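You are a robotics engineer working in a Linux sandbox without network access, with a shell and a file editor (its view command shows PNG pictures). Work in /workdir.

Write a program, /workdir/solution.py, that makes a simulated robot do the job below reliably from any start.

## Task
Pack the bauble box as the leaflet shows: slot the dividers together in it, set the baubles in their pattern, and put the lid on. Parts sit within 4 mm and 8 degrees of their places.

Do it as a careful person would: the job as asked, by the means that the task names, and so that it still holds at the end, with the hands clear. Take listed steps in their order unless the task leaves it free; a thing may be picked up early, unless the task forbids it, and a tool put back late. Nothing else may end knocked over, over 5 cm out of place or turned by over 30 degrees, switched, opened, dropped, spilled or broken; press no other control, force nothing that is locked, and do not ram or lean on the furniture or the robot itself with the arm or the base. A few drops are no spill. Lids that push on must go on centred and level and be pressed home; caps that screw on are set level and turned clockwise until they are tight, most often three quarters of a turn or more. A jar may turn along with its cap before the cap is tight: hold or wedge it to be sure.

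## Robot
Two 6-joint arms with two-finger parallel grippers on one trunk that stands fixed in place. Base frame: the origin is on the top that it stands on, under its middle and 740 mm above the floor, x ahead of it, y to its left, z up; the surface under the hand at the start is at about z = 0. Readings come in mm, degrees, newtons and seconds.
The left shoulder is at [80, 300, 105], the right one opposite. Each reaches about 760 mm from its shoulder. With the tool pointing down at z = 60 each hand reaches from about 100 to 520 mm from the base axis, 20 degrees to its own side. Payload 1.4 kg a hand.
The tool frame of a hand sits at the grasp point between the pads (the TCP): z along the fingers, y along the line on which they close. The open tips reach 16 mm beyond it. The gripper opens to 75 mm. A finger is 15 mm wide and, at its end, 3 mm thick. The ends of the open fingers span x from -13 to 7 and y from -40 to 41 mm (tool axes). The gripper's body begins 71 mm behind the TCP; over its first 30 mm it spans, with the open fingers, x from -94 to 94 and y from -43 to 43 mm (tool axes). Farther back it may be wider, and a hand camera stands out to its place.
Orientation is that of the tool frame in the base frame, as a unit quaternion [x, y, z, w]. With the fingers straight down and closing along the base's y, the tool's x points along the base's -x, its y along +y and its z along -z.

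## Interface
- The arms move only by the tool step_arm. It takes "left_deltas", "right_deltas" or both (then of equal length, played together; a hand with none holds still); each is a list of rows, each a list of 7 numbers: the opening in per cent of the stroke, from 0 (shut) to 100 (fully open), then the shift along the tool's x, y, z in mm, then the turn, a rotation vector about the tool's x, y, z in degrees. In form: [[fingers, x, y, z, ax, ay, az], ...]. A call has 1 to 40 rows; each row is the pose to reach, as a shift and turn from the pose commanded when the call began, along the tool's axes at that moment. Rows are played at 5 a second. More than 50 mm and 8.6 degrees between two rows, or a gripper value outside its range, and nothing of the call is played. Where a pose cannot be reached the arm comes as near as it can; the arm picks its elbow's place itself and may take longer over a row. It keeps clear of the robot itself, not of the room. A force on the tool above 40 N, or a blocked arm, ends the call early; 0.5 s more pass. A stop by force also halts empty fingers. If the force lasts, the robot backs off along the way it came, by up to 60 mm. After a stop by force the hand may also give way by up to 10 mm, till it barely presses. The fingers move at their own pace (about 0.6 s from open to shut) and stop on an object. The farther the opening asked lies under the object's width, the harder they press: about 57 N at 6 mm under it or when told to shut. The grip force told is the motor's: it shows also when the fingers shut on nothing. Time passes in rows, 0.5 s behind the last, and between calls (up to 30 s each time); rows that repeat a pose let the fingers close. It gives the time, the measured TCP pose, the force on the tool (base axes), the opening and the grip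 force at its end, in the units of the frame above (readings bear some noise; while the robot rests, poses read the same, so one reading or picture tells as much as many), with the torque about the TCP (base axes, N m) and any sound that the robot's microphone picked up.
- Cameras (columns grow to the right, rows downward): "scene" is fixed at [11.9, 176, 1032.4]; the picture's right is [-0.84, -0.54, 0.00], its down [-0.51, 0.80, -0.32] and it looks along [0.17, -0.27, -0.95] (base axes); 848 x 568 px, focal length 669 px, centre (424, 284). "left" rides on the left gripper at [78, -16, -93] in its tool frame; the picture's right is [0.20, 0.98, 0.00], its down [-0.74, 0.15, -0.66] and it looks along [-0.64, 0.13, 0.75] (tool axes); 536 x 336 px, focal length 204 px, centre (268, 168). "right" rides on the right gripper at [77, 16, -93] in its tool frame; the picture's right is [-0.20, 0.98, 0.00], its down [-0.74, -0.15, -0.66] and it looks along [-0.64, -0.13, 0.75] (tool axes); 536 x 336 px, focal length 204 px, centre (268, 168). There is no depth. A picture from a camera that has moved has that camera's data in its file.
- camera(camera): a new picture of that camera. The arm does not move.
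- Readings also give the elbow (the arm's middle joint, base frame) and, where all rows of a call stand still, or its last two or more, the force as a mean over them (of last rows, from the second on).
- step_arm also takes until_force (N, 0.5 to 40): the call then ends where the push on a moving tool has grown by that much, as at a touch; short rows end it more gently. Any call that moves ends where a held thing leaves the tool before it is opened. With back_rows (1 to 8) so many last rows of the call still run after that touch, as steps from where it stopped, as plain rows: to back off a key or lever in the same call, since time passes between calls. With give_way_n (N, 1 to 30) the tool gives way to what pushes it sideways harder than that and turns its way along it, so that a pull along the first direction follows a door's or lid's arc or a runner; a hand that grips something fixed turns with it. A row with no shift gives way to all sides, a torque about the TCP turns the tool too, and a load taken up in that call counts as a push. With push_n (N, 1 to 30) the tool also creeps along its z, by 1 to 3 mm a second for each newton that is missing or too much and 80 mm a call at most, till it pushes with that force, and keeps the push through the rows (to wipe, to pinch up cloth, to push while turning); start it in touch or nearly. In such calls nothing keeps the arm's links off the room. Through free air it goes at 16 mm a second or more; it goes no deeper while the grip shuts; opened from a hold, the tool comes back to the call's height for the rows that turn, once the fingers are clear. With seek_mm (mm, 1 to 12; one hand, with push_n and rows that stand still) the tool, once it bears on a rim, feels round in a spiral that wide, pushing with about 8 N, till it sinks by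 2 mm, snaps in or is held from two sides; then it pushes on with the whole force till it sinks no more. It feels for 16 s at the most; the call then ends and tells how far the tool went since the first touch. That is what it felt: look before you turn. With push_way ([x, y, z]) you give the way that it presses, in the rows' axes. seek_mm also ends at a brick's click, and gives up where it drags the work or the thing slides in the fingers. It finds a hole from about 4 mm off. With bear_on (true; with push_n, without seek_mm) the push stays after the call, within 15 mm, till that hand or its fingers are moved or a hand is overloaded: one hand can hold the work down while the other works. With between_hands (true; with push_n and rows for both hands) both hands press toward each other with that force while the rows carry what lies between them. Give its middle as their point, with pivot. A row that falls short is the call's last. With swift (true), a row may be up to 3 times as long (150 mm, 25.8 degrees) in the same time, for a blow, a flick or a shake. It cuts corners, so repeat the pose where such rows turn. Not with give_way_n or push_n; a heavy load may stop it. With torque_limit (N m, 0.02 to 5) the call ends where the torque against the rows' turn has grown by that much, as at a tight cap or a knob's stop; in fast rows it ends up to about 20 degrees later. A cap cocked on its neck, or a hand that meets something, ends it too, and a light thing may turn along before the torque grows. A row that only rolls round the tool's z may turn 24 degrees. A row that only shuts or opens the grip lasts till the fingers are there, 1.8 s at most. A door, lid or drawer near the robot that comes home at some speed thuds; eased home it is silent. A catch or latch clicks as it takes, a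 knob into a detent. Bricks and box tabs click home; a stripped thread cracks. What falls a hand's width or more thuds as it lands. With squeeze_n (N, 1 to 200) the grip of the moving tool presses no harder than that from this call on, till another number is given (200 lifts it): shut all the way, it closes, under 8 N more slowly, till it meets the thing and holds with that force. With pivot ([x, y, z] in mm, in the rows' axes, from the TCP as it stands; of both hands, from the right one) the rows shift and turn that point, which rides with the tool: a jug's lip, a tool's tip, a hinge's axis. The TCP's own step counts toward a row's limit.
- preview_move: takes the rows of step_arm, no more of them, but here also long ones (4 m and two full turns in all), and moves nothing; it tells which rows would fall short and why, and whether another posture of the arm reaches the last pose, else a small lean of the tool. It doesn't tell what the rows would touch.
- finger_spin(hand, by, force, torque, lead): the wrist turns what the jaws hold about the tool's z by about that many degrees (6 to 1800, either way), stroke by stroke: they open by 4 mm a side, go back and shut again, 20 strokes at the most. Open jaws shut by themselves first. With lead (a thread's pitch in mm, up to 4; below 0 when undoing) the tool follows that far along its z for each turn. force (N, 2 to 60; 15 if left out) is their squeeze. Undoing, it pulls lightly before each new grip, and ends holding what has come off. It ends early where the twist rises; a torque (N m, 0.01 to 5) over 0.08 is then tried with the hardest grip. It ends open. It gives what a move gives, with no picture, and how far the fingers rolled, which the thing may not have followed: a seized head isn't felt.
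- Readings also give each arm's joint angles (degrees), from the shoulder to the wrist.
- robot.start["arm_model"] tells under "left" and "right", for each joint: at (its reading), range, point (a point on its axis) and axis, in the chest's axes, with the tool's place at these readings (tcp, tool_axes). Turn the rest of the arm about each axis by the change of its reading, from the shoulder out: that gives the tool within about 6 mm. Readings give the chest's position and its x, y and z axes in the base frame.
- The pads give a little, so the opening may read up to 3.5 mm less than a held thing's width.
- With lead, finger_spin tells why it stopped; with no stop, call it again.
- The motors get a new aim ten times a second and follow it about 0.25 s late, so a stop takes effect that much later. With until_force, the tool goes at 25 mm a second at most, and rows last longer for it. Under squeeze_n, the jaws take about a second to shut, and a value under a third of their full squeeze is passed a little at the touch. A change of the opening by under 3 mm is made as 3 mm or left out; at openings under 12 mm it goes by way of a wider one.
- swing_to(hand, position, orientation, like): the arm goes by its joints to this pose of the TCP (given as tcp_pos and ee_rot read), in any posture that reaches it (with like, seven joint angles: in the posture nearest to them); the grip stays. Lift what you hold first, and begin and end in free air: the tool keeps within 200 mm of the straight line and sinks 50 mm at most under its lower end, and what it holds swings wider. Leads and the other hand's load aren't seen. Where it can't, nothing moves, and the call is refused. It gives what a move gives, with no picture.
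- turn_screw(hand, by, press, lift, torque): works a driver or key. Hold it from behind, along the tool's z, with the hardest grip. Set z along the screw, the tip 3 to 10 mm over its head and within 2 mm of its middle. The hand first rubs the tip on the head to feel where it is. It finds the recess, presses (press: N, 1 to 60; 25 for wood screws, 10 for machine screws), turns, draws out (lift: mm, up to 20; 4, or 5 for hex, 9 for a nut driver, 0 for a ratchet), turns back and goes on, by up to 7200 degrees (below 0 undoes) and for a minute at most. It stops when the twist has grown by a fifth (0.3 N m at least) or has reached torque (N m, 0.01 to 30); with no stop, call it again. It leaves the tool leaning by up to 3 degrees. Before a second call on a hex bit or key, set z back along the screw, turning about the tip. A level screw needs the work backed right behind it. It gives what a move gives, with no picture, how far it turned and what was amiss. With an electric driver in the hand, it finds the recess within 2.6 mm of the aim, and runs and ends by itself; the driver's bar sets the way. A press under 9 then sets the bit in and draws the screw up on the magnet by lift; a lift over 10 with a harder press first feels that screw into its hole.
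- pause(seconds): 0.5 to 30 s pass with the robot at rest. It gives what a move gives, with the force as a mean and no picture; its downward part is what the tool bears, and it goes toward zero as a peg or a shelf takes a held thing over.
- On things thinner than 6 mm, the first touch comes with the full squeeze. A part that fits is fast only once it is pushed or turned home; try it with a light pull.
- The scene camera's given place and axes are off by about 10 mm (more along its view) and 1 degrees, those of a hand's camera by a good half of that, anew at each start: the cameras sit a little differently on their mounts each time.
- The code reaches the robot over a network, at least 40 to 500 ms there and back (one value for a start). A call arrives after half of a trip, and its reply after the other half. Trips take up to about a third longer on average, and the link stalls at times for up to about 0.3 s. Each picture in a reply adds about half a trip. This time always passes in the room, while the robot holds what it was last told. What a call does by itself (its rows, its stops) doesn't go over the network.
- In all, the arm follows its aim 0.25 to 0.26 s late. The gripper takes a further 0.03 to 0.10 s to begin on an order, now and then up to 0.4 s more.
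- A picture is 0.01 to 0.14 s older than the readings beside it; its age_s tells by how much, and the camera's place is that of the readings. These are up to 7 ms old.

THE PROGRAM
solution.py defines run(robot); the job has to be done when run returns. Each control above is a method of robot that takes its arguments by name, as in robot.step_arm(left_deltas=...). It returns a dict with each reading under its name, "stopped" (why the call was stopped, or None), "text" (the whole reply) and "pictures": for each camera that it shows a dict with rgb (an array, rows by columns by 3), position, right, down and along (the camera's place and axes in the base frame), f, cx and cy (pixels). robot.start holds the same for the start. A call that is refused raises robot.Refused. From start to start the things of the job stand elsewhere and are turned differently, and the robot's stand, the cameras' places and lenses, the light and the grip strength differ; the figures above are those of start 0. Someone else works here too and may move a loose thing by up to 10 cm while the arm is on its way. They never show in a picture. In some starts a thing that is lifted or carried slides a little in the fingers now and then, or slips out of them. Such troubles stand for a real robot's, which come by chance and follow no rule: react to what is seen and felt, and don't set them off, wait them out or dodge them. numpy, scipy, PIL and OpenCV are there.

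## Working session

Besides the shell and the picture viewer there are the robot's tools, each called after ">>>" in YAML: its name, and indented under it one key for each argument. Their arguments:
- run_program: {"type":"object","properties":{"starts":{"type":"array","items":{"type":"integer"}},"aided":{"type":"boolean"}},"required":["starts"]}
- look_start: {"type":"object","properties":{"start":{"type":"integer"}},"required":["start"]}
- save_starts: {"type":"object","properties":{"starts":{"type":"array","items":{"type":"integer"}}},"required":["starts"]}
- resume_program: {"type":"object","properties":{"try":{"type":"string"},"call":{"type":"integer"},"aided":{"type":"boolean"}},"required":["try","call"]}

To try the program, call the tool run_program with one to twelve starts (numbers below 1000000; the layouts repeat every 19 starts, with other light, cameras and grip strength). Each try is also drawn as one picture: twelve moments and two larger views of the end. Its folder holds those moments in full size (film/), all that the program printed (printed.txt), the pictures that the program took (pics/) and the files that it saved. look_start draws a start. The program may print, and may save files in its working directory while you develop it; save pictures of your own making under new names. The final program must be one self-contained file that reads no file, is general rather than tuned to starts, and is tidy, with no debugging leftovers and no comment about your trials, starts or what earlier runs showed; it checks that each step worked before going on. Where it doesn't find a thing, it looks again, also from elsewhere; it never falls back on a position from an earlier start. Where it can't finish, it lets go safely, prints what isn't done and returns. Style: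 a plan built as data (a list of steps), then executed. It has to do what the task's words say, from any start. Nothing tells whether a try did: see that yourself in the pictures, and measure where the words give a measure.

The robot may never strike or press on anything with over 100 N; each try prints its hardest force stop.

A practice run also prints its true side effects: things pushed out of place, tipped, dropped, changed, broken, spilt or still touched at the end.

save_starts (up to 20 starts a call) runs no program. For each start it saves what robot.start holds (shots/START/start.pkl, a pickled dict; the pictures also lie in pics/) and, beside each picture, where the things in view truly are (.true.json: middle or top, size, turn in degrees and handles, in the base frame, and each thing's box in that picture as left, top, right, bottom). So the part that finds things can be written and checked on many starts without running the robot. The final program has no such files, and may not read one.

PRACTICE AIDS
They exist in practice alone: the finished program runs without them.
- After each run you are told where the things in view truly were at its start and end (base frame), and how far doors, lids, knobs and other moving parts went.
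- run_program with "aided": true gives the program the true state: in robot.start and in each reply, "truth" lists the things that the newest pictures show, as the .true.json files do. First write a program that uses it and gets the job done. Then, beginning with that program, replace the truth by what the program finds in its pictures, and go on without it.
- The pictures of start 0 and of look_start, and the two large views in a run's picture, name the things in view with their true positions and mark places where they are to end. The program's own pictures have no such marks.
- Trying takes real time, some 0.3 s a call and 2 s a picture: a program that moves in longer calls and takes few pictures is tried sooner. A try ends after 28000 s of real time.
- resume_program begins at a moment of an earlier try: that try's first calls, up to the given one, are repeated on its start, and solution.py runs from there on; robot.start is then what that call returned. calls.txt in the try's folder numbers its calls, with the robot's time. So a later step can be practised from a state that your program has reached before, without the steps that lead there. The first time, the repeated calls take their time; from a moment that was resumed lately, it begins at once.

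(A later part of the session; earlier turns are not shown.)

>>> run_program:
  starts: [100,101,102,103,104,105,106,107,108,109,110,111]
  aided: true

```text
start 100: the program ran to its end; ended at 540 s after 234 calls; force stops 0; side effects: none; picture: runs/043_start100/film.png
truly, at the start (base frame, mm): bauble box middle [352.0, 47.0, 27.0], turned 83.0 degrees; red divider middle [416.0, 294.0, 26.0], turned -91.0 degrees; red divider middle [464.0, 293.0, 26.0], turned -91.0 degrees; green divider middle [412.0, -220.0, 26.0], turned -90.0 degrees; green divider middle [460.0, -220.0, 26.0], turned -90.0 degrees; silver bauble middle [135.0, -336.0, 17.0], turned -61.0 degrees; gold bauble middle [164.0, -188.0, 21.0], turned 59.0 degrees; gold bauble middle [354.0, -284.0, 33.0], turned -90.0 degrees; red bauble middle [292.0, -220.0, 33.0], turned -90.0 degrees; red bauble middle [354.0, -156.0, 33.0], turned -90.0 degrees; red bauble middle [292.0, -284.0, 33.0], turned -90.0 degrees; red bauble middle [354.0, -220.0, 33.0], turned -90.0 degrees; window lid middle [267.0, 263.0, 37.0], turned 86.0 degrees; parts board middle [344.0, 296.0, 8.0], turned -91.0 degrees; parts board middle [340.0, -220.0, 8.0], turned -90.0 degrees; box leaflet middle [615.0, 20.0, 133.0], turned -90.0 degrees
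truly, at the end (base frame, mm): bauble box middle [394.0, 300.0, 68.0], turned 92.0 degrees; red divider middle [417.0, 301.0, 67.0], turned -88.0 degrees; red divider middle [465.0, 293.0, 26.0], turned -91.0 degrees; silver bauble middle [135.0, -336.0, 17.0], turned -61.0 degrees; gold bauble middle [164.0, -188.0, 21.0], turned 59.0 degrees; gold bauble middle [230.0, -220.0, 33.0], turned -90.0 degrees; gold bauble middle [354.0, -284.0, 33.0], turned -90.0 degrees; gold bauble middle [292.0, -156.0, 33.0], turned -90.0 degrees; red bauble middle [292.0, -220.0, 33.0], turned -90.0 degrees; red bauble middle [292.0, -284.0, 33.0], turned -90.0 degrees; red bauble middle [354.0, -220.0, 33.0], turned -90.0 degrees; window lid middle [268.0, 263.0, 37.0], turned 86.0 degrees; parts board middle [344.0, 296.0, 8.0], turned -91.0 degrees; parts board middle [340.0, -220.0, 8.0], turned -90.0 degrees
red divider in the first guides: the box isn't to be seen
red divider in the first guides: the box doesn't keep still under the hand
red divider in the first guides: the box isn't to be seen
red divider in the first guides: no red divider is to be found
red divider in the first guides: no red divider is to be found
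red divider in the first guides: no red divider is to be found
red divider in the first guides: no red divider is to be found
red divider in the first guides: no red divider is to be found
Not done: red divider in the first guides; red divider in the second guides; green divider in the first notches; green divider in the second notches; silver bauble in the middle; gold bauble at the first side; gold bauble at the second side; gold bauble at the third side; gold bauble at the fourth side; red bauble in the first corner; red bauble in the second corner; red bauble in the third corner; red bauble in the fourth corner; pink lid on the box
end t 539.7 pics 82

start 101: the program ran to its end; ended at 842 s after 445 calls; force stops 0; side effects: none; picture: runs/043_start101/film.png
truly, at the start (base frame, mm): bauble box middle [308.0, 183.0, 27.0], turned 79.0 degrees; red divider middle [423.0, 467.0, 26.0], turned -86.0 degrees; red divider middle [470.0, 470.0, 26.0], turned -86.0 degrees; green divider middle [412.0, -20.0, 26.0], turned -90.0 degrees; green divider middle [460.0, -20.0, 26.0], turned -90.0 degrees; silver bauble middle [142.0, -9.0, 21.0], turned -45.0 degrees; gold bauble middle [147.0, -98.0, 21.0], turned -6.0 degrees; gold bauble middle [153.0, 56.0, 21.0], turned -10.0 degrees; gold bauble middle [302.0, -172.0, 17.0], turned -180.0 degrees; gold bauble middle [292.0, 44.0, 33.0], turned -90.0 degrees; red bauble middle [292.0, -20.0, 33.0], turned -90.0 degrees; red bauble middle [354.0, 44.0, 33.0], turned -90.0 degrees; red bauble middle [292.0, -84.0, 33.0], turned -90.0 degrees; red bauble middle [354.0, -20.0, 33.0], turned -90.0 degrees; window lid middle [309.0, 369.0, 37.0], turned -83.0 degrees; parts board middle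 [351.0, 461.0, 8.0], turned -86.0 degrees
truly, at the end (base frame, mm): bauble box middle [307.0, 184.0, 27.0], turned 79.0 degrees; red divider middle [329.0, 179.0, 24.0], turned -101.0 degrees; red divider middle [284.0, 189.0, 24.0], turned -101.0 degrees; green divider middle [303.0, 161.0, 24.0], turned -11.0 degrees; green divider middle [311.0, 207.0, 24.0], turned -11.0 degrees; silver bauble middle [307.0, 184.0, 25.0], turned 5.0 degrees; gold bauble middle [298.0, 137.0, 25.0], turned 45.0 degrees; gold bauble middle [260.0, 193.0, 25.0], turned 29.0 degrees; gold bauble middle [352.0, 175.0, 25.0], turned 12.0 degrees; gold bauble middle [316.0, 230.0, 25.0], turned -52.0 degrees; red bauble middle [251.0, 148.0, 25.0], turned -72.0 degrees; red bauble middle [270.0, 239.0, 25.0], turned -70.0 degrees; red bauble middle [361.0, 221.0, 25.0], turned -42.0 degrees; red bauble middle [343.0, 129.0, 25.0], turned -72.0 degrees; window lid middle [306.0, 184.0, 58.0], turned -101.0 degrees; parts board middle [351.0, 461.0, 8.0], turned -86.0 degrees
The box is packed.
end t 841.7 pics 102

start 102: the program ran to its end; ended at 957 s after 561 calls; force stops 0; side effects: none; picture: runs/043_start102/film.png
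truly, at the start (base frame, mm): bauble box middle [317.0, 126.0, 27.0], turned -9.0 degrees; red divider middle [417.0, 384.0, 26.0], turned -93.0 degrees; red divider middle [465.0, 381.0, 26.0], turned -93.0 degrees; green divider middle [412.0, -120.0, 26.0], turned -90.0 degrees; green divider middle [460.0, -120.0, 26.0], turned -90.0 degrees; silver bauble middle [166.0, -232.0, 21.0], turned 159.0 degrees; gold bauble middle [137.0, -165.0, 21.0], turned 84.0 degrees; gold bauble middle [169.0, -57.0, 21.0], turned 126.0 degrees; gold bauble middle [354.0, -184.0, 33.0], turned -90.0 degrees; gold bauble middle [292.0, -56.0, 33.0], turned -90.0 degrees; red bauble middle [446.0, -264.0, 18.0], turned -180.0 degrees; red bauble middle [291.0, -123.0, 33.0], turned 0.0 degrees; red bauble middle [292.0, -184.0, 33.0], turned -90.0 degrees; red bauble middle [354.0, -120.0, 33.0], turned -90.0 degrees; window lid middle [261.0, 338.0, 37.0], turned 110.0 degrees; parts board middle [345.0, 388.0, 8.0], turned -93.0 degrees
truly, at the end (base frame, mm): bauble box middle [316.0, 125.0, 27.0], turned -10.0 degrees; red divider middle [320.0, 148.0, 24.0], turned 170.0 degrees; red divider middle [312.0, 102.0, 24.0], turned 170.0 degrees; green divider middle [339.0, 121.0, 24.0], turned -100.0 degrees; green divider middle [293.0, 129.0, 24.0], turned -100.0 degrees; silver bauble middle [316.0, 127.0, 25.0], turned -152.0 degrees; gold bauble middle [324.0, 170.0, 25.0], turned 164.0 degrees; gold bauble middle [309.0, 78.0, 25.0], turned 156.0 degrees; gold bauble middle [363.0, 118.0, 25.0], turned -49.0 degrees; gold bauble middle [268.0, 132.0, 25.0], turned -71.0 degrees; red bauble middle [277.0, 179.0, 25.0], turned -60.0 degrees; red bauble middle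 [263.0, 89.0, 25.0], turned 159.0 degrees; red bauble middle [368.0, 163.0, 25.0], turned -50.0 degrees; red bauble middle [354.0, 70.0, 25.0], turned -71.0 degrees; window lid middle [316.0, 125.0, 58.0], turned 80.0 degrees; parts board middle [345.0, 388.0, 8.0], turned -93.0 degrees
the left camera didn't find the box
the left camera didn't find the box
The box is packed.
end t 957.0 pics 159

start 103: the program ran to its end; ended at 763 s after 465 calls; force stops 0; side effects: none; picture: runs/043_start103/film.png
truly, at the start (base frame, mm): bauble box middle [350.0, 145.0, 27.0], turned -93.0 degrees; red divider middle [407.0, 364.0, 26.0], turned -93.0 degrees; red divider middle [455.0, 361.0, 26.0], turned -93.0 degrees; green divider middle [412.0, -120.0, 26.0], turned -90.0 degrees; green divider middle [460.0, -120.0, 26.0], turned -90.0 degrees; silver bauble middle [164.0, -152.0, 21.0], turned -4.0 degrees; gold bauble middle [135.0, -7.0, 21.0], turned -165.0 degrees; gold bauble middle [166.0, -81.0, 21.0], turned -167.0 degrees; gold bauble middle [354.0, -184.0, 33.0], turned -90.0 degrees; gold bauble middle [292.0, -56.0, 33.0], turned -90.0 degrees; red bauble middle [292.0, -120.0, 33.0], turned -90.0 degrees; red bauble middle [354.0, -56.0, 33.0], turned -90.0 degrees; red bauble middle [292.0, -184.0, 33.0], turned -90.0 degrees; red bauble middle [354.0, -120.0, 33.0], turned -90.0 degrees; window lid middle [267.0, 396.0, 37.0], turned -150.0 degrees; parts board middle [335.0, 368.0, 8.0], turned -93.0 degrees
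truly, at the end (base frame, mm): bauble box middle [352.0, 144.0, 27.0], turned -93.0 degrees; red divider middle [375.0, 142.0, 24.0], turned 87.0 degrees; red divider middle [329.0, 145.0, 24.0], turned 87.0 degrees; green divider middle [351.0, 121.0, 24.0], turned -3.0 degrees; green divider middle [354.0, 166.0, 24.0], turned -3.0 degrees; silver bauble middle [352.0, 144.0, 25.0], turned 43.0 degrees; gold bauble middle [305.0, 146.0, 25.0], turned -125.0 degrees; gold bauble middle [350.0, 97.0, 25.0], turned -124.0 degrees; gold bauble middle [395.0, 144.0, 25.0], turned -64.0 degrees; gold bauble middle [356.0, 190.0, 25.0], turned -53.0 degrees; red bauble middle [302.0, 101.0, 25.0], turned -63.0 degrees; red bauble middle [309.0, 192.0, 25.0], turned -63.0 degrees; red bauble middle [401.0, 189.0, 25.0], turned -58.0 degrees; red bauble middle [395.0, 95.0, 25.0], turned -76.0 degrees; window lid middle [352.0, 144.0, 58.0], turned 177.0 degrees; parts board middle [335.0, 368.0, 8.0], turned -93.0 degrees
gold bauble at the fourth side: the gold bauble at the fourth side doesn't sit right
gold bauble at the fourth side: the gold bauble at the fourth side doesn't sit right
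The box is packed.
end t 763.1 pics 111

start 104: the program ran to its end; ended at 814 s after 499 calls; force stops 0; side effects: none; picture: runs/043_start104/film.png
truly, at the start (base frame, mm): bauble box middle [277.0, 138.0, 27.0], turned 124.0 degrees; red divider middle [415.0, 405.0, 26.0], turned -78.0 degrees; red divider middle [462.0, 415.0, 26.0], turned -78.0 degrees; green divider middle [418.0, -111.0, 26.0], turned -90.0 degrees; green divider middle [466.0, -111.0, 26.0], turned -90.0 degrees; silver bauble middle [132.0, -198.0, 21.0], turned -92.0 degrees; gold bauble middle [158.0, -131.0, 21.0], turned 3.0 degrees; gold bauble middle [137.0, -58.0, 21.0], turned 165.0 degrees; gold bauble middle [406.0, -264.0, 17.0], turned 95.0 degrees; gold bauble middle [297.0, -48.0, 33.0], turned -90.0 degrees; red bauble middle [298.0, -112.0, 33.0], turned -90.0 degrees; red bauble middle [359.0, -48.0, 33.0], turned -90.0 degrees; red bauble middle [298.0, -176.0, 33.0], turned -90.0 degrees; red bauble middle [360.0, -112.0, 33.0], turned -90.0 degrees; window lid middle [282.0, 474.0, 37.0], turned 161.0 degrees; parts board middle [345.0, 391.0, 8.0], turned -78.0 degrees
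truly, at the end (base frame, mm): bauble box middle [274.0, 137.0, 27.0], turned 124.0 degrees; red divider middle [293.0, 150.0, 24.0], turned 124.0 degrees; red divider middle [255.0, 124.0, 24.0], turned 124.0 degrees; green divider middle [287.0, 118.0, 24.0], turned -146.0 degrees; green divider middle [261.0, 156.0, 24.0], turned -147.0 degrees; silver bauble middle [276.0, 136.0, 25.0], turned 7.0 degrees; gold bauble middle [300.0, 98.0, 25.0], turned 39.0 degrees; gold bauble middle [236.0, 110.0, 25.0], turned -163.0 degrees; gold bauble middle [312.0, 164.0, 25.0], turned 70.0 degrees; gold bauble middle [249.0, 176.0, 25.0], turned -67.0 degrees; red bauble middle [261.0, 73.0, 25.0], turned -78.0 degrees; red bauble middle [208.0, 149.0, 25.0], turned -87.0 degrees; red bauble middle [286.0, 202.0, 25.0], turned -66.0 degrees; red bauble middle [338.0, 125.0, 25.0], turned -80.0 degrees; window lid middle [274.0, 137.0, 58.0], turned 124.0 degrees; parts board middle [345.0, 391.0, 8.0], turned -78.0 degrees
silver bauble in the middle: the fingers don't get down to the silver bauble
gold bauble at the fourth side: the gold bauble doesn't lie as it did
The box is packed.
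end t 813.8 pics 107

start 105: the program ran to its end; ended at 869 s after 491 calls; force stops 0; side effects: none; picture: runs/043_start105/film.png
truly, at the start (base frame, mm): bauble box middle [291.0, 159.0, 27.0], turned 156.0 degrees; red divider middle [363.0, 397.0, 26.0], turned -84.0 degrees; red divider middle [411.0, 402.0, 26.0], turned -84.0 degrees; green divider middle [362.0, -120.0, 26.0], turned -90.0 degrees; green divider middle [410.0, -120.0, 26.0], turned -90.0 degrees; silver bauble middle [116.0, -158.0, 21.0], turned 53.0 degrees; gold bauble middle [180.0, -56.0, 33.0], turned -90.0 degrees; gold bauble middle [113.0, -43.0, 21.0], turned 131.0 degrees; gold bauble middle [304.0, -184.0, 33.0], turned -90.0 degrees; gold bauble middle [242.0, -56.0, 33.0], turned -90.0 degrees; red bauble middle [403.0, -276.0, 17.0], turned -142.0 degrees; red bauble middle [354.0, 29.0, 18.0], turned -90.0 degrees; red bauble middle [242.0, -184.0, 33.0], turned -90.0 degrees; red bauble middle [304.0, -120.0, 33.0], turned -90.0 degrees; window lid middle [240.0, 384.0, 37.0], turned -84.0 degrees; parts board middle [291.0, 389.0, 8.0], turned -84.0 degrees
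truly, at the end (base frame, mm): bauble box middle [290.0, 159.0, 27.0], turned 156.0 degrees; red divider middle [298.0, 180.0, 24.0], turned 156.0 degrees; red divider middle [280.0, 138.0, 24.0], turned 156.0 degrees; green divider middle [311.0, 150.0, 24.0], turned -114.0 degrees; green divider middle [268.0, 169.0, 24.0], turned -114.0 degrees; silver bauble middle [289.0, 159.0, 25.0], turned 130.0 degrees; gold bauble middle [270.0, 116.0, 25.0], turned -64.0 degrees; gold bauble middle [332.0, 139.0, 25.0], turned 178.0 degrees; gold bauble middle [309.0, 201.0, 25.0], turned -53.0 degrees; gold bauble middle [247.0, 177.0, 25.0], turned -65.0 degrees; red bauble middle [265.0, 221.0, 25.0], turned -68.0 degrees; red bauble middle [227.0, 134.0, 25.0], turned -88.0 degrees; red bauble middle [352.0, 182.0, 25.0], turned -43.0 degrees; red bauble middle [312.0, 97.0, 25.0], turned -74.0 degrees; window lid middle [289.0, 159.0, 58.0], turned -114.0 degrees; parts board middle [291.0, 389.0, 8.0], turned -84.0 degrees
The box is packed.
end t 868.5 pics 115

start 106: the program ran to its end; ended at 843 s after 547 calls; force stops 0; side effects: none; picture: runs/043_start106/film.png
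truly, at the start (base frame, mm): bauble box middle [261.0, 35.0, 27.0], turned 75.0 degrees; red divider middle [402.0, 289.0, 26.0], turned -100.0 degrees; red divider middle [449.0, 280.0, 26.0], turned -100.0 degrees; green divider middle [412.0, -220.0, 26.0], turned -90.0 degrees; green divider middle [460.0, -220.0, 26.0], turned -90.0 degrees; silver bauble middle [142.0, -327.0, 21.0], turned -100.0 degrees; gold bauble middle [230.0, -156.0, 33.0], turned -90.0 degrees; gold bauble middle [156.0, -201.0, 21.0], turned -38.0 degrees; gold bauble middle [354.0, -284.0, 33.0], turned -90.0 degrees; gold bauble middle [292.0, -156.0, 33.0], turned -90.0 degrees; red bauble middle [292.0, -220.0, 33.0], turned -90.0 degrees; red bauble middle [449.0, -61.0, 17.0], turned -162.0 degrees; red bauble middle [292.0, -284.0, 33.0], turned -90.0 degrees; red bauble middle [394.0, -387.0, 17.0], turned -127.0 degrees; window lid middle [288.0, 366.0, 37.0], turned 113.0 degrees; parts board middle [331.0, 301.0, 8.0], turned -100.0 degrees
truly, at the end (base frame, mm): bauble box middle [262.0, 36.0, 27.0], turned 74.0 degrees; red divider middle [284.0, 30.0, 24.0], turned 74.0 degrees; red divider middle [239.0, 42.0, 24.0], turned 74.0 degrees; green divider middle [255.0, 14.0, 24.0], turned -15.0 degrees; green divider middle [268.0, 59.0, 24.0], turned -15.0 degrees; silver bauble middle [262.0, 37.0, 25.0], turned -66.0 degrees; gold bauble middle [217.0, 48.0, 25.0], turned -67.0 degrees; gold bauble middle [249.0, -9.0, 25.0], turned -3.0 degrees; gold bauble middle [308.0, 27.0, 25.0], turned -35.0 degrees; gold bauble middle [274.0, 81.0, 25.0], turned -56.0 degrees; red bauble middle [203.0, 3.0, 25.0], turned -45.0 degrees; red bauble middle [229.0,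 96.0, 25.0], turned -57.0 degrees; red bauble middle [294.0, -21.0, 25.0], turned -44.0 degrees; red bauble middle [319.0, 71.0, 25.0], turned -69.0 degrees; window lid middle [262.0, 36.0, 58.0], turned 74.0 degrees; parts board middle [331.0, 301.0, 8.0], turned -100.0 degrees
silver bauble in the middle: the fingers don't get down to the silver bauble
red bauble in the fourth corner: the red bauble doesn't lie as it did
The box is packed.
end t 843.2 pics 134

start 107: the program ran to its end; ended at 816 s after 503 calls; force stops 0; side effects: none; picture: runs/043_start107/film.png
truly, at the start (base frame, mm): bauble box middle [272.0, 119.0, 27.0], turned -51.0 degrees; red divider middle [411.0, 365.0, 26.0], turned -90.0 degrees; red divider middle [459.0, 365.0, 26.0], turned -90.0 degrees; green divider middle [412.0, -120.0, 26.0], turned -90.0 degrees; green divider middle [460.0, -120.0, 26.0], turned -90.0 degrees; silver bauble middle [136.0, -201.0, 17.0], turned 107.0 degrees; gold bauble middle [152.0, -32.0, 21.0], turned 128.0 degrees; gold bauble middle [145.0, -114.0, 21.0], turned 112.0 degrees; gold bauble middle [470.0, -273.0, 18.0], turned 125.0 degrees; gold bauble middle [292.0, -56.0, 33.0], turned -90.0 degrees; red bauble middle [292.0, -120.0, 33.0], turned -90.0 degrees; red bauble middle [354.0, -56.0, 33.0], turned -90.0 degrees; red bauble middle [292.0, -184.0, 33.0], turned -90.0 degrees; red bauble middle [354.0, -120.0, 33.0], turned -90.0 degrees; window lid middle [274.0, 456.0, 37.0], turned 8.0 degrees; parts board middle [339.0, 365.0, 8.0], turned -90.0 degrees
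truly, at the end (base frame, mm): bauble box middle [270.0, 120.0, 27.0], turned -51.0 degrees; red divider middle [289.0, 134.0, 24.0], turned 129.0 degrees; red divider middle [253.0, 105.0, 24.0], turned 129.0 degrees; green divider middle [285.0, 102.0, 24.0], turned -141.0 degrees; green divider middle [256.0, 137.0, 24.0], turned -141.0 degrees; silver bauble middle [270.0, 120.0, 25.0], turned -38.0 degrees; gold bauble middle [241.0, 156.0, 25.0], turned 156.0 degrees; gold bauble middle [299.0, 83.0, 25.0], turned 149.0 degrees; gold bauble middle [307.0, 148.0, 25.0], turned -130.0 degrees; gold bauble middle [234.0, 90.0, 25.0], turned -82.0 degrees; red bauble middle [263.0, 53.0, 25.0], turned -72.0 degrees; red bauble middle [206.0, 127.0, 25.0], turned -64.0 degrees; red bauble middle [277.0, 187.0, 25.0], turned -52.0 degrees; red bauble middle [336.0, 113.0, 25.0], turned -72.0 degrees; window lid middle [271.0, 119.0, 58.0], turned -51.0 degrees; parts board middle [338.0, 365.0, 8.0], turned -90.0 degrees
The box is packed.
end t 815.7 pics 113

start 108: the program ran to its end; ended at 589 s after 406 calls; force stops 0; side effects: none; picture: runs/043_start108/film.png
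truly, at the start (base frame, mm): bauble box middle [341.0, 234.0, 27.0], turned 111.0 degrees; red divider middle [429.0, 470.0, 26.0], turned -87.0 degrees; red divider middle [477.0, 473.0, 26.0], turned -87.0 degrees; green divider middle [421.0, -59.0, 26.0], turned -89.0 degrees; green divider middle [469.0, -58.0, 26.0], turned -89.0 degrees; silver bauble middle [172.0, -94.0, 21.0], turned -64.0 degrees; gold bauble middle [162.0, -29.0, 21.0], turned -62.0 degrees; gold bauble middle [239.0, -61.0, 33.0], turned -89.0 degrees; gold bauble middle [363.0, -123.0, 33.0], turned -89.0 degrees; gold bauble middle [300.0, 4.0, 33.0], turned -89.0 degrees; red bauble middle [301.0, -60.0, 33.0], turned -89.0 degrees; red bauble middle [362.0, 5.0, 33.0], turned -89.0 degrees; red bauble middle [301.0, -124.0, 33.0], turned -89.0 degrees; red bauble middle [363.0, -59.0, 33.0], turned -89.0 degrees; window lid middle [269.0, 558.0, 33.0], turned -75.0 degrees; parts board middle [357.0, 466.0, 8.0], turned -87.0 degrees
truly, at the end (base frame, mm): bauble box middle [337.0, 232.0, 27.0], turned 111.0 degrees; red divider middle [358.0, 240.0, 24.0], turned 110.0 degrees; red divider middle [315.0, 224.0, 24.0], turned 110.0 degrees; green divider middle [345.0, 210.0, 24.0], turned 21.0 degrees; green divider middle [329.0, 253.0, 24.0], turned 20.0 degrees; silver bauble middle [336.0, 231.0, 25.0], turned -5.0 degrees; gold bauble middle [292.0, 216.0, 25.0], turned 8.0 degrees; gold bauble middle [354.0, 187.0, 25.0], turned -50.0 degrees; gold bauble middle [379.0, 248.0, 25.0], turned -50.0 degrees; gold bauble middle [321.0, 275.0, 25.0], turned -40.0 degrees; red bauble middle [307.0, 172.0, 25.0], turned -39.0 degrees; red bauble middle [276.0, 258.0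, 25.0], turned -58.0 degrees; red bauble middle [363.0, 292.0, 25.0], turned -30.0 degrees; red bauble middle [396.0, 205.0, 25.0], turned -58.0 degrees; window lid middle [338.0, 231.0, 58.0], turned -160.0 degrees; parts board middle [357.0, 466.0, 8.0], turned -87.0 degrees
The box is packed.
end t 588.7 pics 95

start 109: the program ran to its end; ended at 1159 s after 531 calls; force stops 0; side effects: none; picture: runs/043_start109/film.png
truly, at the start (base frame, mm): bauble box middle [326.0, 212.0, 27.0], turned 29.0 degrees; red divider middle [426.0, 465.0, 26.0], turned -92.0 degrees; red divider middle [474.0, 463.0, 26.0], turned -92.0 degrees; green divider middle [416.0, -51.0, 26.0], turned -89.0 degrees; green divider middle [464.0, -51.0, 26.0], turned -89.0 degrees; silver bauble middle [234.0, -118.0, 33.0], turned -89.0 degrees; gold bauble middle [166.0, -8.0, 21.0], turned -114.0 degrees; gold bauble middle [146.0, -119.0, 21.0], turned -124.0 degrees; gold bauble middle [358.0, -116.0, 33.0], turned -89.0 degrees; gold bauble middle [295.0, 11.0, 33.0], turned -89.0 degrees; red bauble middle [296.0, -53.0, 33.0], turned -89.0 degrees; red bauble middle [357.0, 12.0, 33.0], turned -89.0 degrees; red bauble middle [296.0, -117.0, 33.0], turned -89.0 degrees; red bauble middle [358.0, -52.0, 33.0], turned -89.0 degrees; window lid middle [285.0, 560.0, 34.0], turned 161.0 degrees; parts board middle [354.0, 468.0, 8.0], turned -92.0 degrees
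truly, at the end (base frame, mm): bauble box middle [274.0, 207.0, 27.0], turned 31.0 degrees; red divider middle [286.0, 188.0, 24.0], turned -149.0 degrees; red divider middle [453.0, 463.0, 17.0], turned -93.0 degrees; green divider middle [416.0, -51.0, 26.0], turned -89.0 degrees; green divider middle [464.0, -51.0, 26.0], turned -89.0 degrees; silver bauble middle [234.0, -118.0, 33.0], turned -89.0 degrees; gold bauble middle [166.0, -8.0, 21.0], turned -114.0 degrees; gold bauble middle [146.0, -119.0, 21.0], turned -124.0 degrees; gold bauble middle [358.0, -116.0, 33.0], turned -89.0 degrees; gold bauble middle [295.0, 11.0, 33.0], turned -89.0 degrees; red bauble middle [296.0, -53.0, 33.0], turned -89.0 degrees; red bauble middle [357.0, 12.0, 33.0], turned -89.0 degrees; red bauble middle [296.0, -117.0, 33.0], turned -89.0 degrees; red bauble middle [358.0, -52.0, 33.0], turned -89.0 degrees; window lid middle [284.0, 560.0, 34.0], turned 161.0 degrees; parts board middle [354.0, 468.0, 8.0], turned -92.0 degrees
red divider in the first guides: it doesn't go in
red divider in the first guides: it doesn't go in
red divider in the first guides: it doesn't go in
red divider in the first guides: it doesn't go in
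red divider in the second guides: no red divider is to be found
red divider in the second guides: no red divider is to be found
red divider in the second guides: no red divider is to be found
red divider in the second guides: no red divider is to be found
red divider in the second guides: no red divider is to be found
red divider in the second guides: no red divider is to be found
red divider in the second guides: no red divider is to be found
red divider in the second guides: no red divider is to be found
Not done: red divider in the second guides; green divider in the first notches; green divider in the second notches; silver bauble in the middle; gold bauble at the first side; gold bauble at the second side; gold bauble at the third side; gold bauble at the fourth side; red bauble in the first corner; red bauble in the second corner; red bauble in the third corner; red bauble in the fourth corner; pink lid on the box
end t 1159.1 pics 138

start 110: the program ran to its end; ended at 909 s after 529 calls; force stops 0; side effects: none; picture: runs/043_start110/film.png
truly, at the start (base frame, mm): bauble box middle [369.0, 133.0, 27.0], turned -171.0 degrees; red divider middle [405.0, 382.0, 26.0], turned -76.0 degrees; red divider middle [452.0, 394.0, 26.0], turned -76.0 degrees; green divider middle [422.0, -117.0, 26.0], turned -92.0 degrees; green divider middle [470.0, -119.0, 26.0], turned -92.0 degrees; silver bauble middle [148.0, -163.0, 21.0], turned -68.0 degrees; gold bauble middle [243.0, -45.0, 33.0], turned -92.0 degrees; gold bauble middle [187.0, -31.0, 21.0], turned -132.0 degrees; gold bauble middle [362.0, -178.0, 33.0], turned -92.0 degrees; gold bauble middle [305.0, -48.0, 33.0], turned -92.0 degrees; red bauble middle [302.0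, -112.0, 33.0], turned -92.0 degrees; red bauble middle [367.0, -50.0, 33.0], turned -92.0 degrees; red bauble middle [329.0, -269.0, 17.0], turned 57.0 degrees; red bauble middle [399.0, -274.0, 17.0], turned -20.0 degrees; window lid middle [265.0, 344.0, 37.0], turned 33.0 degrees; parts board middle [335.0, 366.0, 8.0], turned -76.0 degrees
truly, at the end (base frame, mm): bauble box middle [366.0, 134.0, 27.0], turned -171.0 degrees; red divider middle [369.0, 111.0, 24.0], turned 9.0 degrees; red divider middle [363.0, 156.0, 24.0], turned 9.0 degrees; green divider middle [343.0, 130.0, 24.0], turned -82.0 degrees; green divider middle [389.0, 137.0, 24.0], turned -81.0 degrees; silver bauble middle [366.0, 134.0, 25.0], turned 13.0 degrees; gold bauble middle [358.0, 180.0, 25.0], turned -54.0 degrees; gold bauble middle [318.0, 128.0, 25.0], turned -81.0 degrees; gold bauble middle [373.0, 88.0, 25.0], turned -92.0 degrees; gold bauble middle [411.0, 142.0, 25.0], turned -63.0 degrees; red bauble middle [312.0, 175.0, 25.0], turned -65.0 degrees; red bauble middle [403.0, 189.0, 25.0], turned -64.0 degrees; red bauble middle [328.0, 79.0, 25.0], turned 110.0 degrees; red bauble middle [420.0, 94.0, 25.0], turned 150.0 degrees; window lid middle [366.0, 134.0, 58.0], turned 9.0 degrees; parts board middle [335.0, 366.0, 8.0], turned -76.0 degrees
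red bauble in the second corner: the red bauble in the second corner doesn't sit right
The box is packed.
end t 908.5 pics 128

start 111: the program ran to its end; ended at 656 s after 407 calls; force stops 0; side effects: none; picture: runs/043_start111/film.png
truly, at the start (base frame, mm): bauble box middle [270.0, 130.0, 27.0], turned 58.0 degrees; red divider middle [374.0, 398.0, 26.0], turned -92.0 degrees; red divider middle [421.0, 396.0, 26.0], turned -92.0 degrees; green divider middle [376.0, -93.0, 26.0], turned -88.0 degrees; green divider middle [424.0, -92.0, 26.0], turned -88.0 degrees; silver bauble middle [116.0, -161.0, 21.0], turned -128.0 degrees; gold bauble middle [192.0, -35.0, 33.0], turned -88.0 degrees; gold bauble middle [97.0, 3.0, 21.0], turned 30.0 degrees; gold bauble middle [320.0, -159.0, 33.0], turned -88.0 degrees; gold bauble middle [254.0, -33.0, 33.0], turned -88.0 degrees; red bauble middle [256.0, -97.0, 33.0], turned -88.0 degrees; red bauble middle [316.0, -31.0, 33.0], turned -88.0 degrees; red bauble middle [258.0, -161.0, 33.0], turned -88.0 degrees; red bauble middle [318.0, -95.0, 33.0], turned -88.0 degrees; window lid middle [218.0, 404.0, 37.0], turned -167.0 degrees; parts board middle [302.0, 400.0, 8.0], turned -92.0 degrees
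truly, at the end (base frame, mm): bauble box middle [268.0, 128.0, 27.0], turned 58.0 degrees; red divider middle [288.0, 117.0, 24.0], turned -122.0 degrees; red divider middle [249.0, 141.0, 24.0], turned -122.0 degrees; green divider middle [256.0, 109.0, 24.0], turned 148.0 degrees; green divider middle [281.0, 148.0, 24.0], turned -32.0 degrees; silver bauble middle [269.0, 131.0, 25.0], turned -110.0 degrees; gold bauble middle [228.0, 153.0, 25.0], turned -60.0 degrees; gold bauble middle [244.0, 89.0, 25.0], turned 147.0 degrees; gold bauble middle [309.0, 105.0, 25.0], turned -60.0 degrees; gold bauble middle [293.0, 169.0, 25.0], turned -60.0 degrees; red bauble middle [204.0, 115.0, 25.0], turned -59.0 degrees; red bauble middle [252.0, 193.0, 25.0], turned -61.0 degrees; red bauble middle [332.0, 144.0, 25.0], turned -59.0 degrees; red bauble middle [285.0, 66.0, 25.0], turned -71.0 degrees; window lid middle [268.0, 129.0, 58.0], turned 148.0 degrees; parts board middle [302.0, 400.0, 8.0], turned -92.0 degrees
The box is packed.
end t 656.1 pics 93
```

```bash
cd /workdir; cd tmp; cat ren.sh; cd ../runs; for s in 100 101 102 103 104 105 106 107 108 109 110 111; do ln -sfn 043_start$s 43${s: -2}_l; done; cd ..; grep -v known runs/043_start100/dev.txt | cut -c1-200 | head -90
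```

```text
#!/bin/bash
# ./ren.sh 021 : links runs/021_startS as runs/21SS (number 21SS) for loadlog
for d in /workdir/runs/$1_start*; do s=${d##*start}; ln -sfn $d /workdir/runs/$((10#$1))$(printf %02d $((s%100)))_l; done
  61.5 #24 p9     box not seen
  67.5 #27 p10     box not seen
  67.5 #27 p10 leaflet 502.93254366812425 left edge 679.0
  73.6 #30 p11     refit True [416.7 293.5   6. ] | est-true [ 0.7 -0.5  0. ] tilt 0/0 dyaw -0.5 
  73.6 #30 p11   inspect the red divider True [416.7 293.5   6. ] | est-true [ 0.7 -0.5  0. ] tilt 0/0 dyaw -0.5
  78.1 #32 p12     refit False [416.7 293.5   6. ] | est-true [ 0.7 -0.5  0. ] tilt 0/0 dyaw -0.5 
  81.8 #34 p12      down [-0.2 -0.3 -0.5]
  82.7 #36 p13     held open 1.7 [-8.7  0.  39.5] | est-true [ 0.2 -0.5 -0. ] tilt 0/0 dyaw -0.5 fit [-0.3  1.2 -0.1 -0.9 -0.4  1. ]
  85.2 #37 p13   pick None left the red divider cost 3 rel 5 open 1.7 [  4.1  19.4  87.4  74.2  85.3 -87.5]
  87.5 #39 p14     held open 1.4 [-8.7  0.  39.5] | est-true [-0.2 -1.1  5.1] tilt 0/4 dyaw -0.4 fit [-0.6  0.3 -0.1 -0.2 -0.3  0.3]
  87.5 #39 p14   over True [ 40.9  32.3  67.7  77.8  85.5 -56.3]
  90.2 #41 p14       line slide_home z 86 miss [-0.1  0.3  6.4] [-0.4  0.3  0.3] F [2.7, -3.5, 5.6]
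  92.9 #42 p14       line wiggle z 86 miss [-0.3  0.4  6.4] [-0.4  0.2  0.2] F [3.4, -2.4, 4.4]
  95.5 #43 p14       line wiggle z 86 miss [-0.5  0.6  6.5] [-0.6  0.2  0.1] F [4.5, -3.0, 4.3]
  99.0 #44 p14       line wiggle z 86 miss [-0.7  0.1  6.5] [-0.6  0.2  0. ] F [3.4, -2.9, 5.2]
  99.0 #44 p14   slide_home False
 101.5 #47 p15     held open 1.4 [-8.7  0.  39.5] | est-true [-0.5 -0.9  4. ] tilt 0/4 dyaw -0.6 fit [-0.6  0.2 -0.1 -0.2 -0.3  0.3]
 101.5 #47 p15   over True [ 41.2  32.4  67.6  78.1  85.3 -56.2]
 109.8 #53 p15       line slide_home z 52 miss [-0.  -0.5 13.9] [-0.4 -0.3  0.1] F [2.9, -2.2, 9.6]
 112.9 #54 p15       line wiggle z 52 miss [-0.4 -0.7 12.5] [-0.5 -0.6 -0. ] F [3.1, -2.6, 7.6]
 115.8 #55 p15       line wiggle z 52 miss [ 0.6 -1.7 12.1] [-0.9 -0.9  0.2] F [2.9, -2.2, 5.5]
 119.6 #56 p15       line wiggle z 52 miss [ 1.3 -2.3 11.3] [-0.9 -0.6  0. ] F [4.0, -2.4, 3.6]
 119.6 #56 p15   slide_home False
 122.9 #59 p16     held open 1.4 [-8.7  0.  39.5] | est-true [ 0.6 -0.7  4.8] tilt 0/4 dyaw -0.2 fit [-0.7  0.4 -0.1 -0.4 -0.4  0.3]
 122.9 #59 p16     box not seen
 125.9 #61 p17     held open 1.4 [-8.7  0.  39.5] | est-true [-2.8 -0.8  3.6] tilt 24/28 dyaw -0.8 fit [-0.7  0.  -0.1 -0.1 -0.4  0.4]
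 125.9 #61 p17     box not seen
 128.3 #63 p18     held open 1.4 [-8.7  0.  39.5] | est-true [-2.1 -0.4  4.3] tilt 31/34 dyaw -1.8 fit [-0.7  0.9 -0.2 -0.7 -0.4  0.3]
 128.3 #63 p18     box not seen
 130.1 #65 p19     held open 1.4 [-8.7  0.  39.5] | est-true [-1.2 -0.2  4.8] tilt 24/27 dyaw -2.0 fit [-0.7  0.8 -0.1 -0.6 -0.4  0.3]
 130.1 #65 p19     box not seen
 132.1 #67 p20     held open 1.4 [-8.7  0.  39.5] | est-true [-0.4  0.   4.3] tilt 20/21 dyaw -2.0 fit [-0.7  0.3 -0.2 -0.3 -0.3  0.1]
 132.1 #67 p20     box not seen
 135.0 #69 p21     held open 1.4 [-8.7  0.  39.5] | est-true [ 0.2 -0.4  5.9] tilt 20/20 dyaw -1.5 fit [-0.7  0.7 -0.2 -0.5 -0.4  0.3]
 135.0 #69 p21     box not seen
 140.7 #71 p22     held open 1.4 [-8.7  0.  39.5] | est-true [1.6 4.1 4.4] tilt 31/33 dyaw 1.5 fit [-0.7  0.1 -0.1 -0.  -0.4  0.3]
 140.7 #71 p22     box not seen
 140.7 #71 p22   over True [19.8 -4.6 88.9 81.4 67.2 78.6]
 140.7 #71 p22 STEP red divider in the first guides EXC
 140.7 #71 p22 PRINT red divider in the first guides: the box isn't to be seen
 142.1 #72 p22   recover None
 147.2 #74 p23     held open 1.4 [-8.7  0.  39.5] | est-true [-0.4 -1.1  4.6] tilt 0/4 dyaw -0.3 fit [-0.7  0.2 -0.1 -0.2 -0.4  0.2]
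 147.2 #74 p23     box [333.2  45.5   0.4] yaw 82.8 tilt 0.1 lanes 1.0 ([355.0, 49.0, 57.0], 83.0)
 149.2 #76 p24     held open 1.4 [-8.7  0.  39.5] | est-true [-0.4 -0.9  5.1] tilt 0/4 dyaw -0.1 fit [-0.7  0.1 -0.1 -0.1 -0.4  0.2]
 149.2 #76 p24     box [312.6  42.5   0.3] yaw 83.0 tilt 0.1 lanes 1.0 ([335.0, 46.0, 58.0], 83.0)
 151.2 #78 p25     held open 1.4 [-8.7  0.  39.5] | est-true [-0.1 -0.8  4.7] tilt 0/4 dyaw 0.0 fit [-0.7 -0.  -0.1  0.1 -0.4  0.3]
 151.2 #78 p25     box [329.9  35.    3. ] yaw 83.1 tilt 0.1 lanes 1.0 ([314.0, 42.0, 59.0], 83.0)
 153.2 #80 p26     held open 1.4 [-8.7  0.  39.5] | est-true [-1.  -1.2  5. ] tilt 0/4 dyaw -0.2 fit [-0.7  0.1 -0.1  0.  -0.4  0.3]
 153.2 #80 p26     box [307.8  32.3   0.3] yaw 82.8 tilt 0.1 lanes 1.0 ([330.0, 35.0, 58.0], 83.0)
 155.2 #82 p27     held open 1.4 [-8.7  0.  39.5] | est-true [0.2 0.4 5. ] tilt 0/4 dyaw -0.1 fit [-0.6 -0.  -0.1  0.1 -0.4  0.3]
 155.2 #82 p27     box [288.4  30.2   0.3] yaw 83.1 tilt 0.1 lanes 1.0 ([309.0, 32.0, 56.0], 83.0)
 155.2 #82 p27   over True [ 47.1  27.3  76.2  74.3  86.  -49.9]
 155.2 #82 p27 STEP red divider in the first guides EXC
 155.2 #82 p27 PRINT red divider in the first guides: the box doesn't keep still under the hand
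 157.7 #84 p27   recover None
 159.2 #86 p28     held open 1.4 [-8.7  0.  39.5] | est-true [-1.2 -0.9  5. ] tilt 0/3 dyaw 0.1 fit [-0.6  0.1 -0.1  0.1 -0.4  0.3]
 159.2 #86 p28     box [267.   25.1   0.4] yaw 82.9 tilt 0.1 lanes 1.0 ([290.0, 28.0, 58.0], 83.0)
 161.3 #88 p29     held open 1.4 [-8.7  0.  39.5] | est-true [ 0.  -0.9  5.5] tilt 0/4 dyaw 0.1 fit [-0.7  0.3 -0.1 -0.  -0.4  0.3]
 161.3 #88 p29     box not seen
 164.4 #90 p30     held open 1.4 [-8.7  0.  39.5] | est-true [-2.3  0.4  4.2] tilt 24/28 dyaw -0.3 fit [-0.7  0.8 -0.1 -0.7 -0.4  0.4]
 164.4 #90 p30     box not seen
 166.6 #92 p31     held open 1.4 [-8.7  0.  39.5] | est-true [-2.7  0.9  4.4] tilt 31/34 dyaw -1.4 fit [-0.7  0.7 -0.1 -0.7 -0.4  0.3]
 166.6 #92 p31     box not seen
 168.5 #94 p32     held open 1.4 [-8.7  0.  39.5] | est-true [-1.6 -0.1  5.2] tilt 24/27 dyaw -2.0 fit [-0.7  0.6 -0.1 -0.5 -0.4  0.2]
 168.5 #94 p32     box not seen
 170.4 #96 p33     held open 1.4 [-8.7  0.  39.5] | est-true [-0.9  0.9  5.3] tilt 20/21 dyaw -1.4 fit [-0.7  0.3 -0.1 -0.3 -0.3  0.2]
 170.4 #96 p33     box not seen
 173.0 #98 p34     held open 1.4 [-8.7  0.  39.5] | est-true [0.3 0.2 5.5] tilt 20/20 dyaw -1.7 fit [-0.7  0.5 -0.1 -0.3 -0.4  0.3]
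 173.0 #98 p34     box not seen
 178.8 #100 p35     held open 1.4 [-8.7  0.  39.5] | est-true [2.3 3.6 4.2] tilt 31/33 dyaw 1.7 fit [-0.6  0.1 -0.1 -0.2 -0.4  0.3]
 178.8 #100 p35     box not seen
 178.8 #100 p35   over True [ 27.8 -11.6  94.5  84.8  65.9  74.5]
 178.8 #100 p35 STEP red divider in the first guides EXC
 178.8 #100 p35 PRINT red divider in the first guides: the box isn't to be seen
 185.4 #103 p36     held open 1.4 [-8.7  0.  39.5] | est-true [ 0.7 -0.7  3.3] tilt 1/4 dyaw -0.2 fit [-0.7  0.4 -0.1 -0.4 -0.4  0.3]
 187.5 #104 p36       line slide_home z 61 miss [ 2.7  0.4 26.3] [-2.6 -0.   0. ] F [-2.2, 0.0, 14.9]
 193.8 #109 p36       line slide_home z 48 miss [ 3.5 -0.  38.3] [-3.7 -0.2  0.1] F [-2.1, 0.8, 20.5]
 198.2 #110 p36       line wiggle z 48 miss [ 4.2  0.8 38.3] [-3.8  0.   0.2] F [-1.9, -0.9, 19.6]
 202.7 #111 p36       line wiggle z 48 miss [ 4.9  0.4 38.4] [-4.2 -0.1  0.1] F [-1.8, -0.1, 21.7]
 207.1 #112 p36       line wiggle z 48 miss [ 5.6  0.6 38.4] [-4.2  0.   0.3] F [-0.9, -0.1, 21.3]
 207.1 #112 p36   slide_home False
 211.2 #115 p36   put_down None
 215.6 #116 p36   recover None
 217.7 #118 p37     refit False [425.2 294.   47.5] | est-true [ 6.8 -6.9  0.4] tilt 4/5 dyaw -3.4 
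 221.7 #120 p38     refit False [425.2 294.   47.5] | est-true [ 6.8 -6.9  0.4] tilt 4/5 dyaw -3.4 
 227.3 #122 p39     refit False [425.2 294.   47.5] | est-true [ 6.8 -6.9  0.4] tilt 4/5 dyaw -3.4 
 227.3 #122 p39   inspect the red divider False [425.2 294.   47.5] | est-true [ 6.8 -6.9  0.4] tilt 4/5 dyaw -3.4
 231.2 #124 p40     box not seen
 234.9 #126 p41     box not seen
 239.3 #128 p42     box not seen
```

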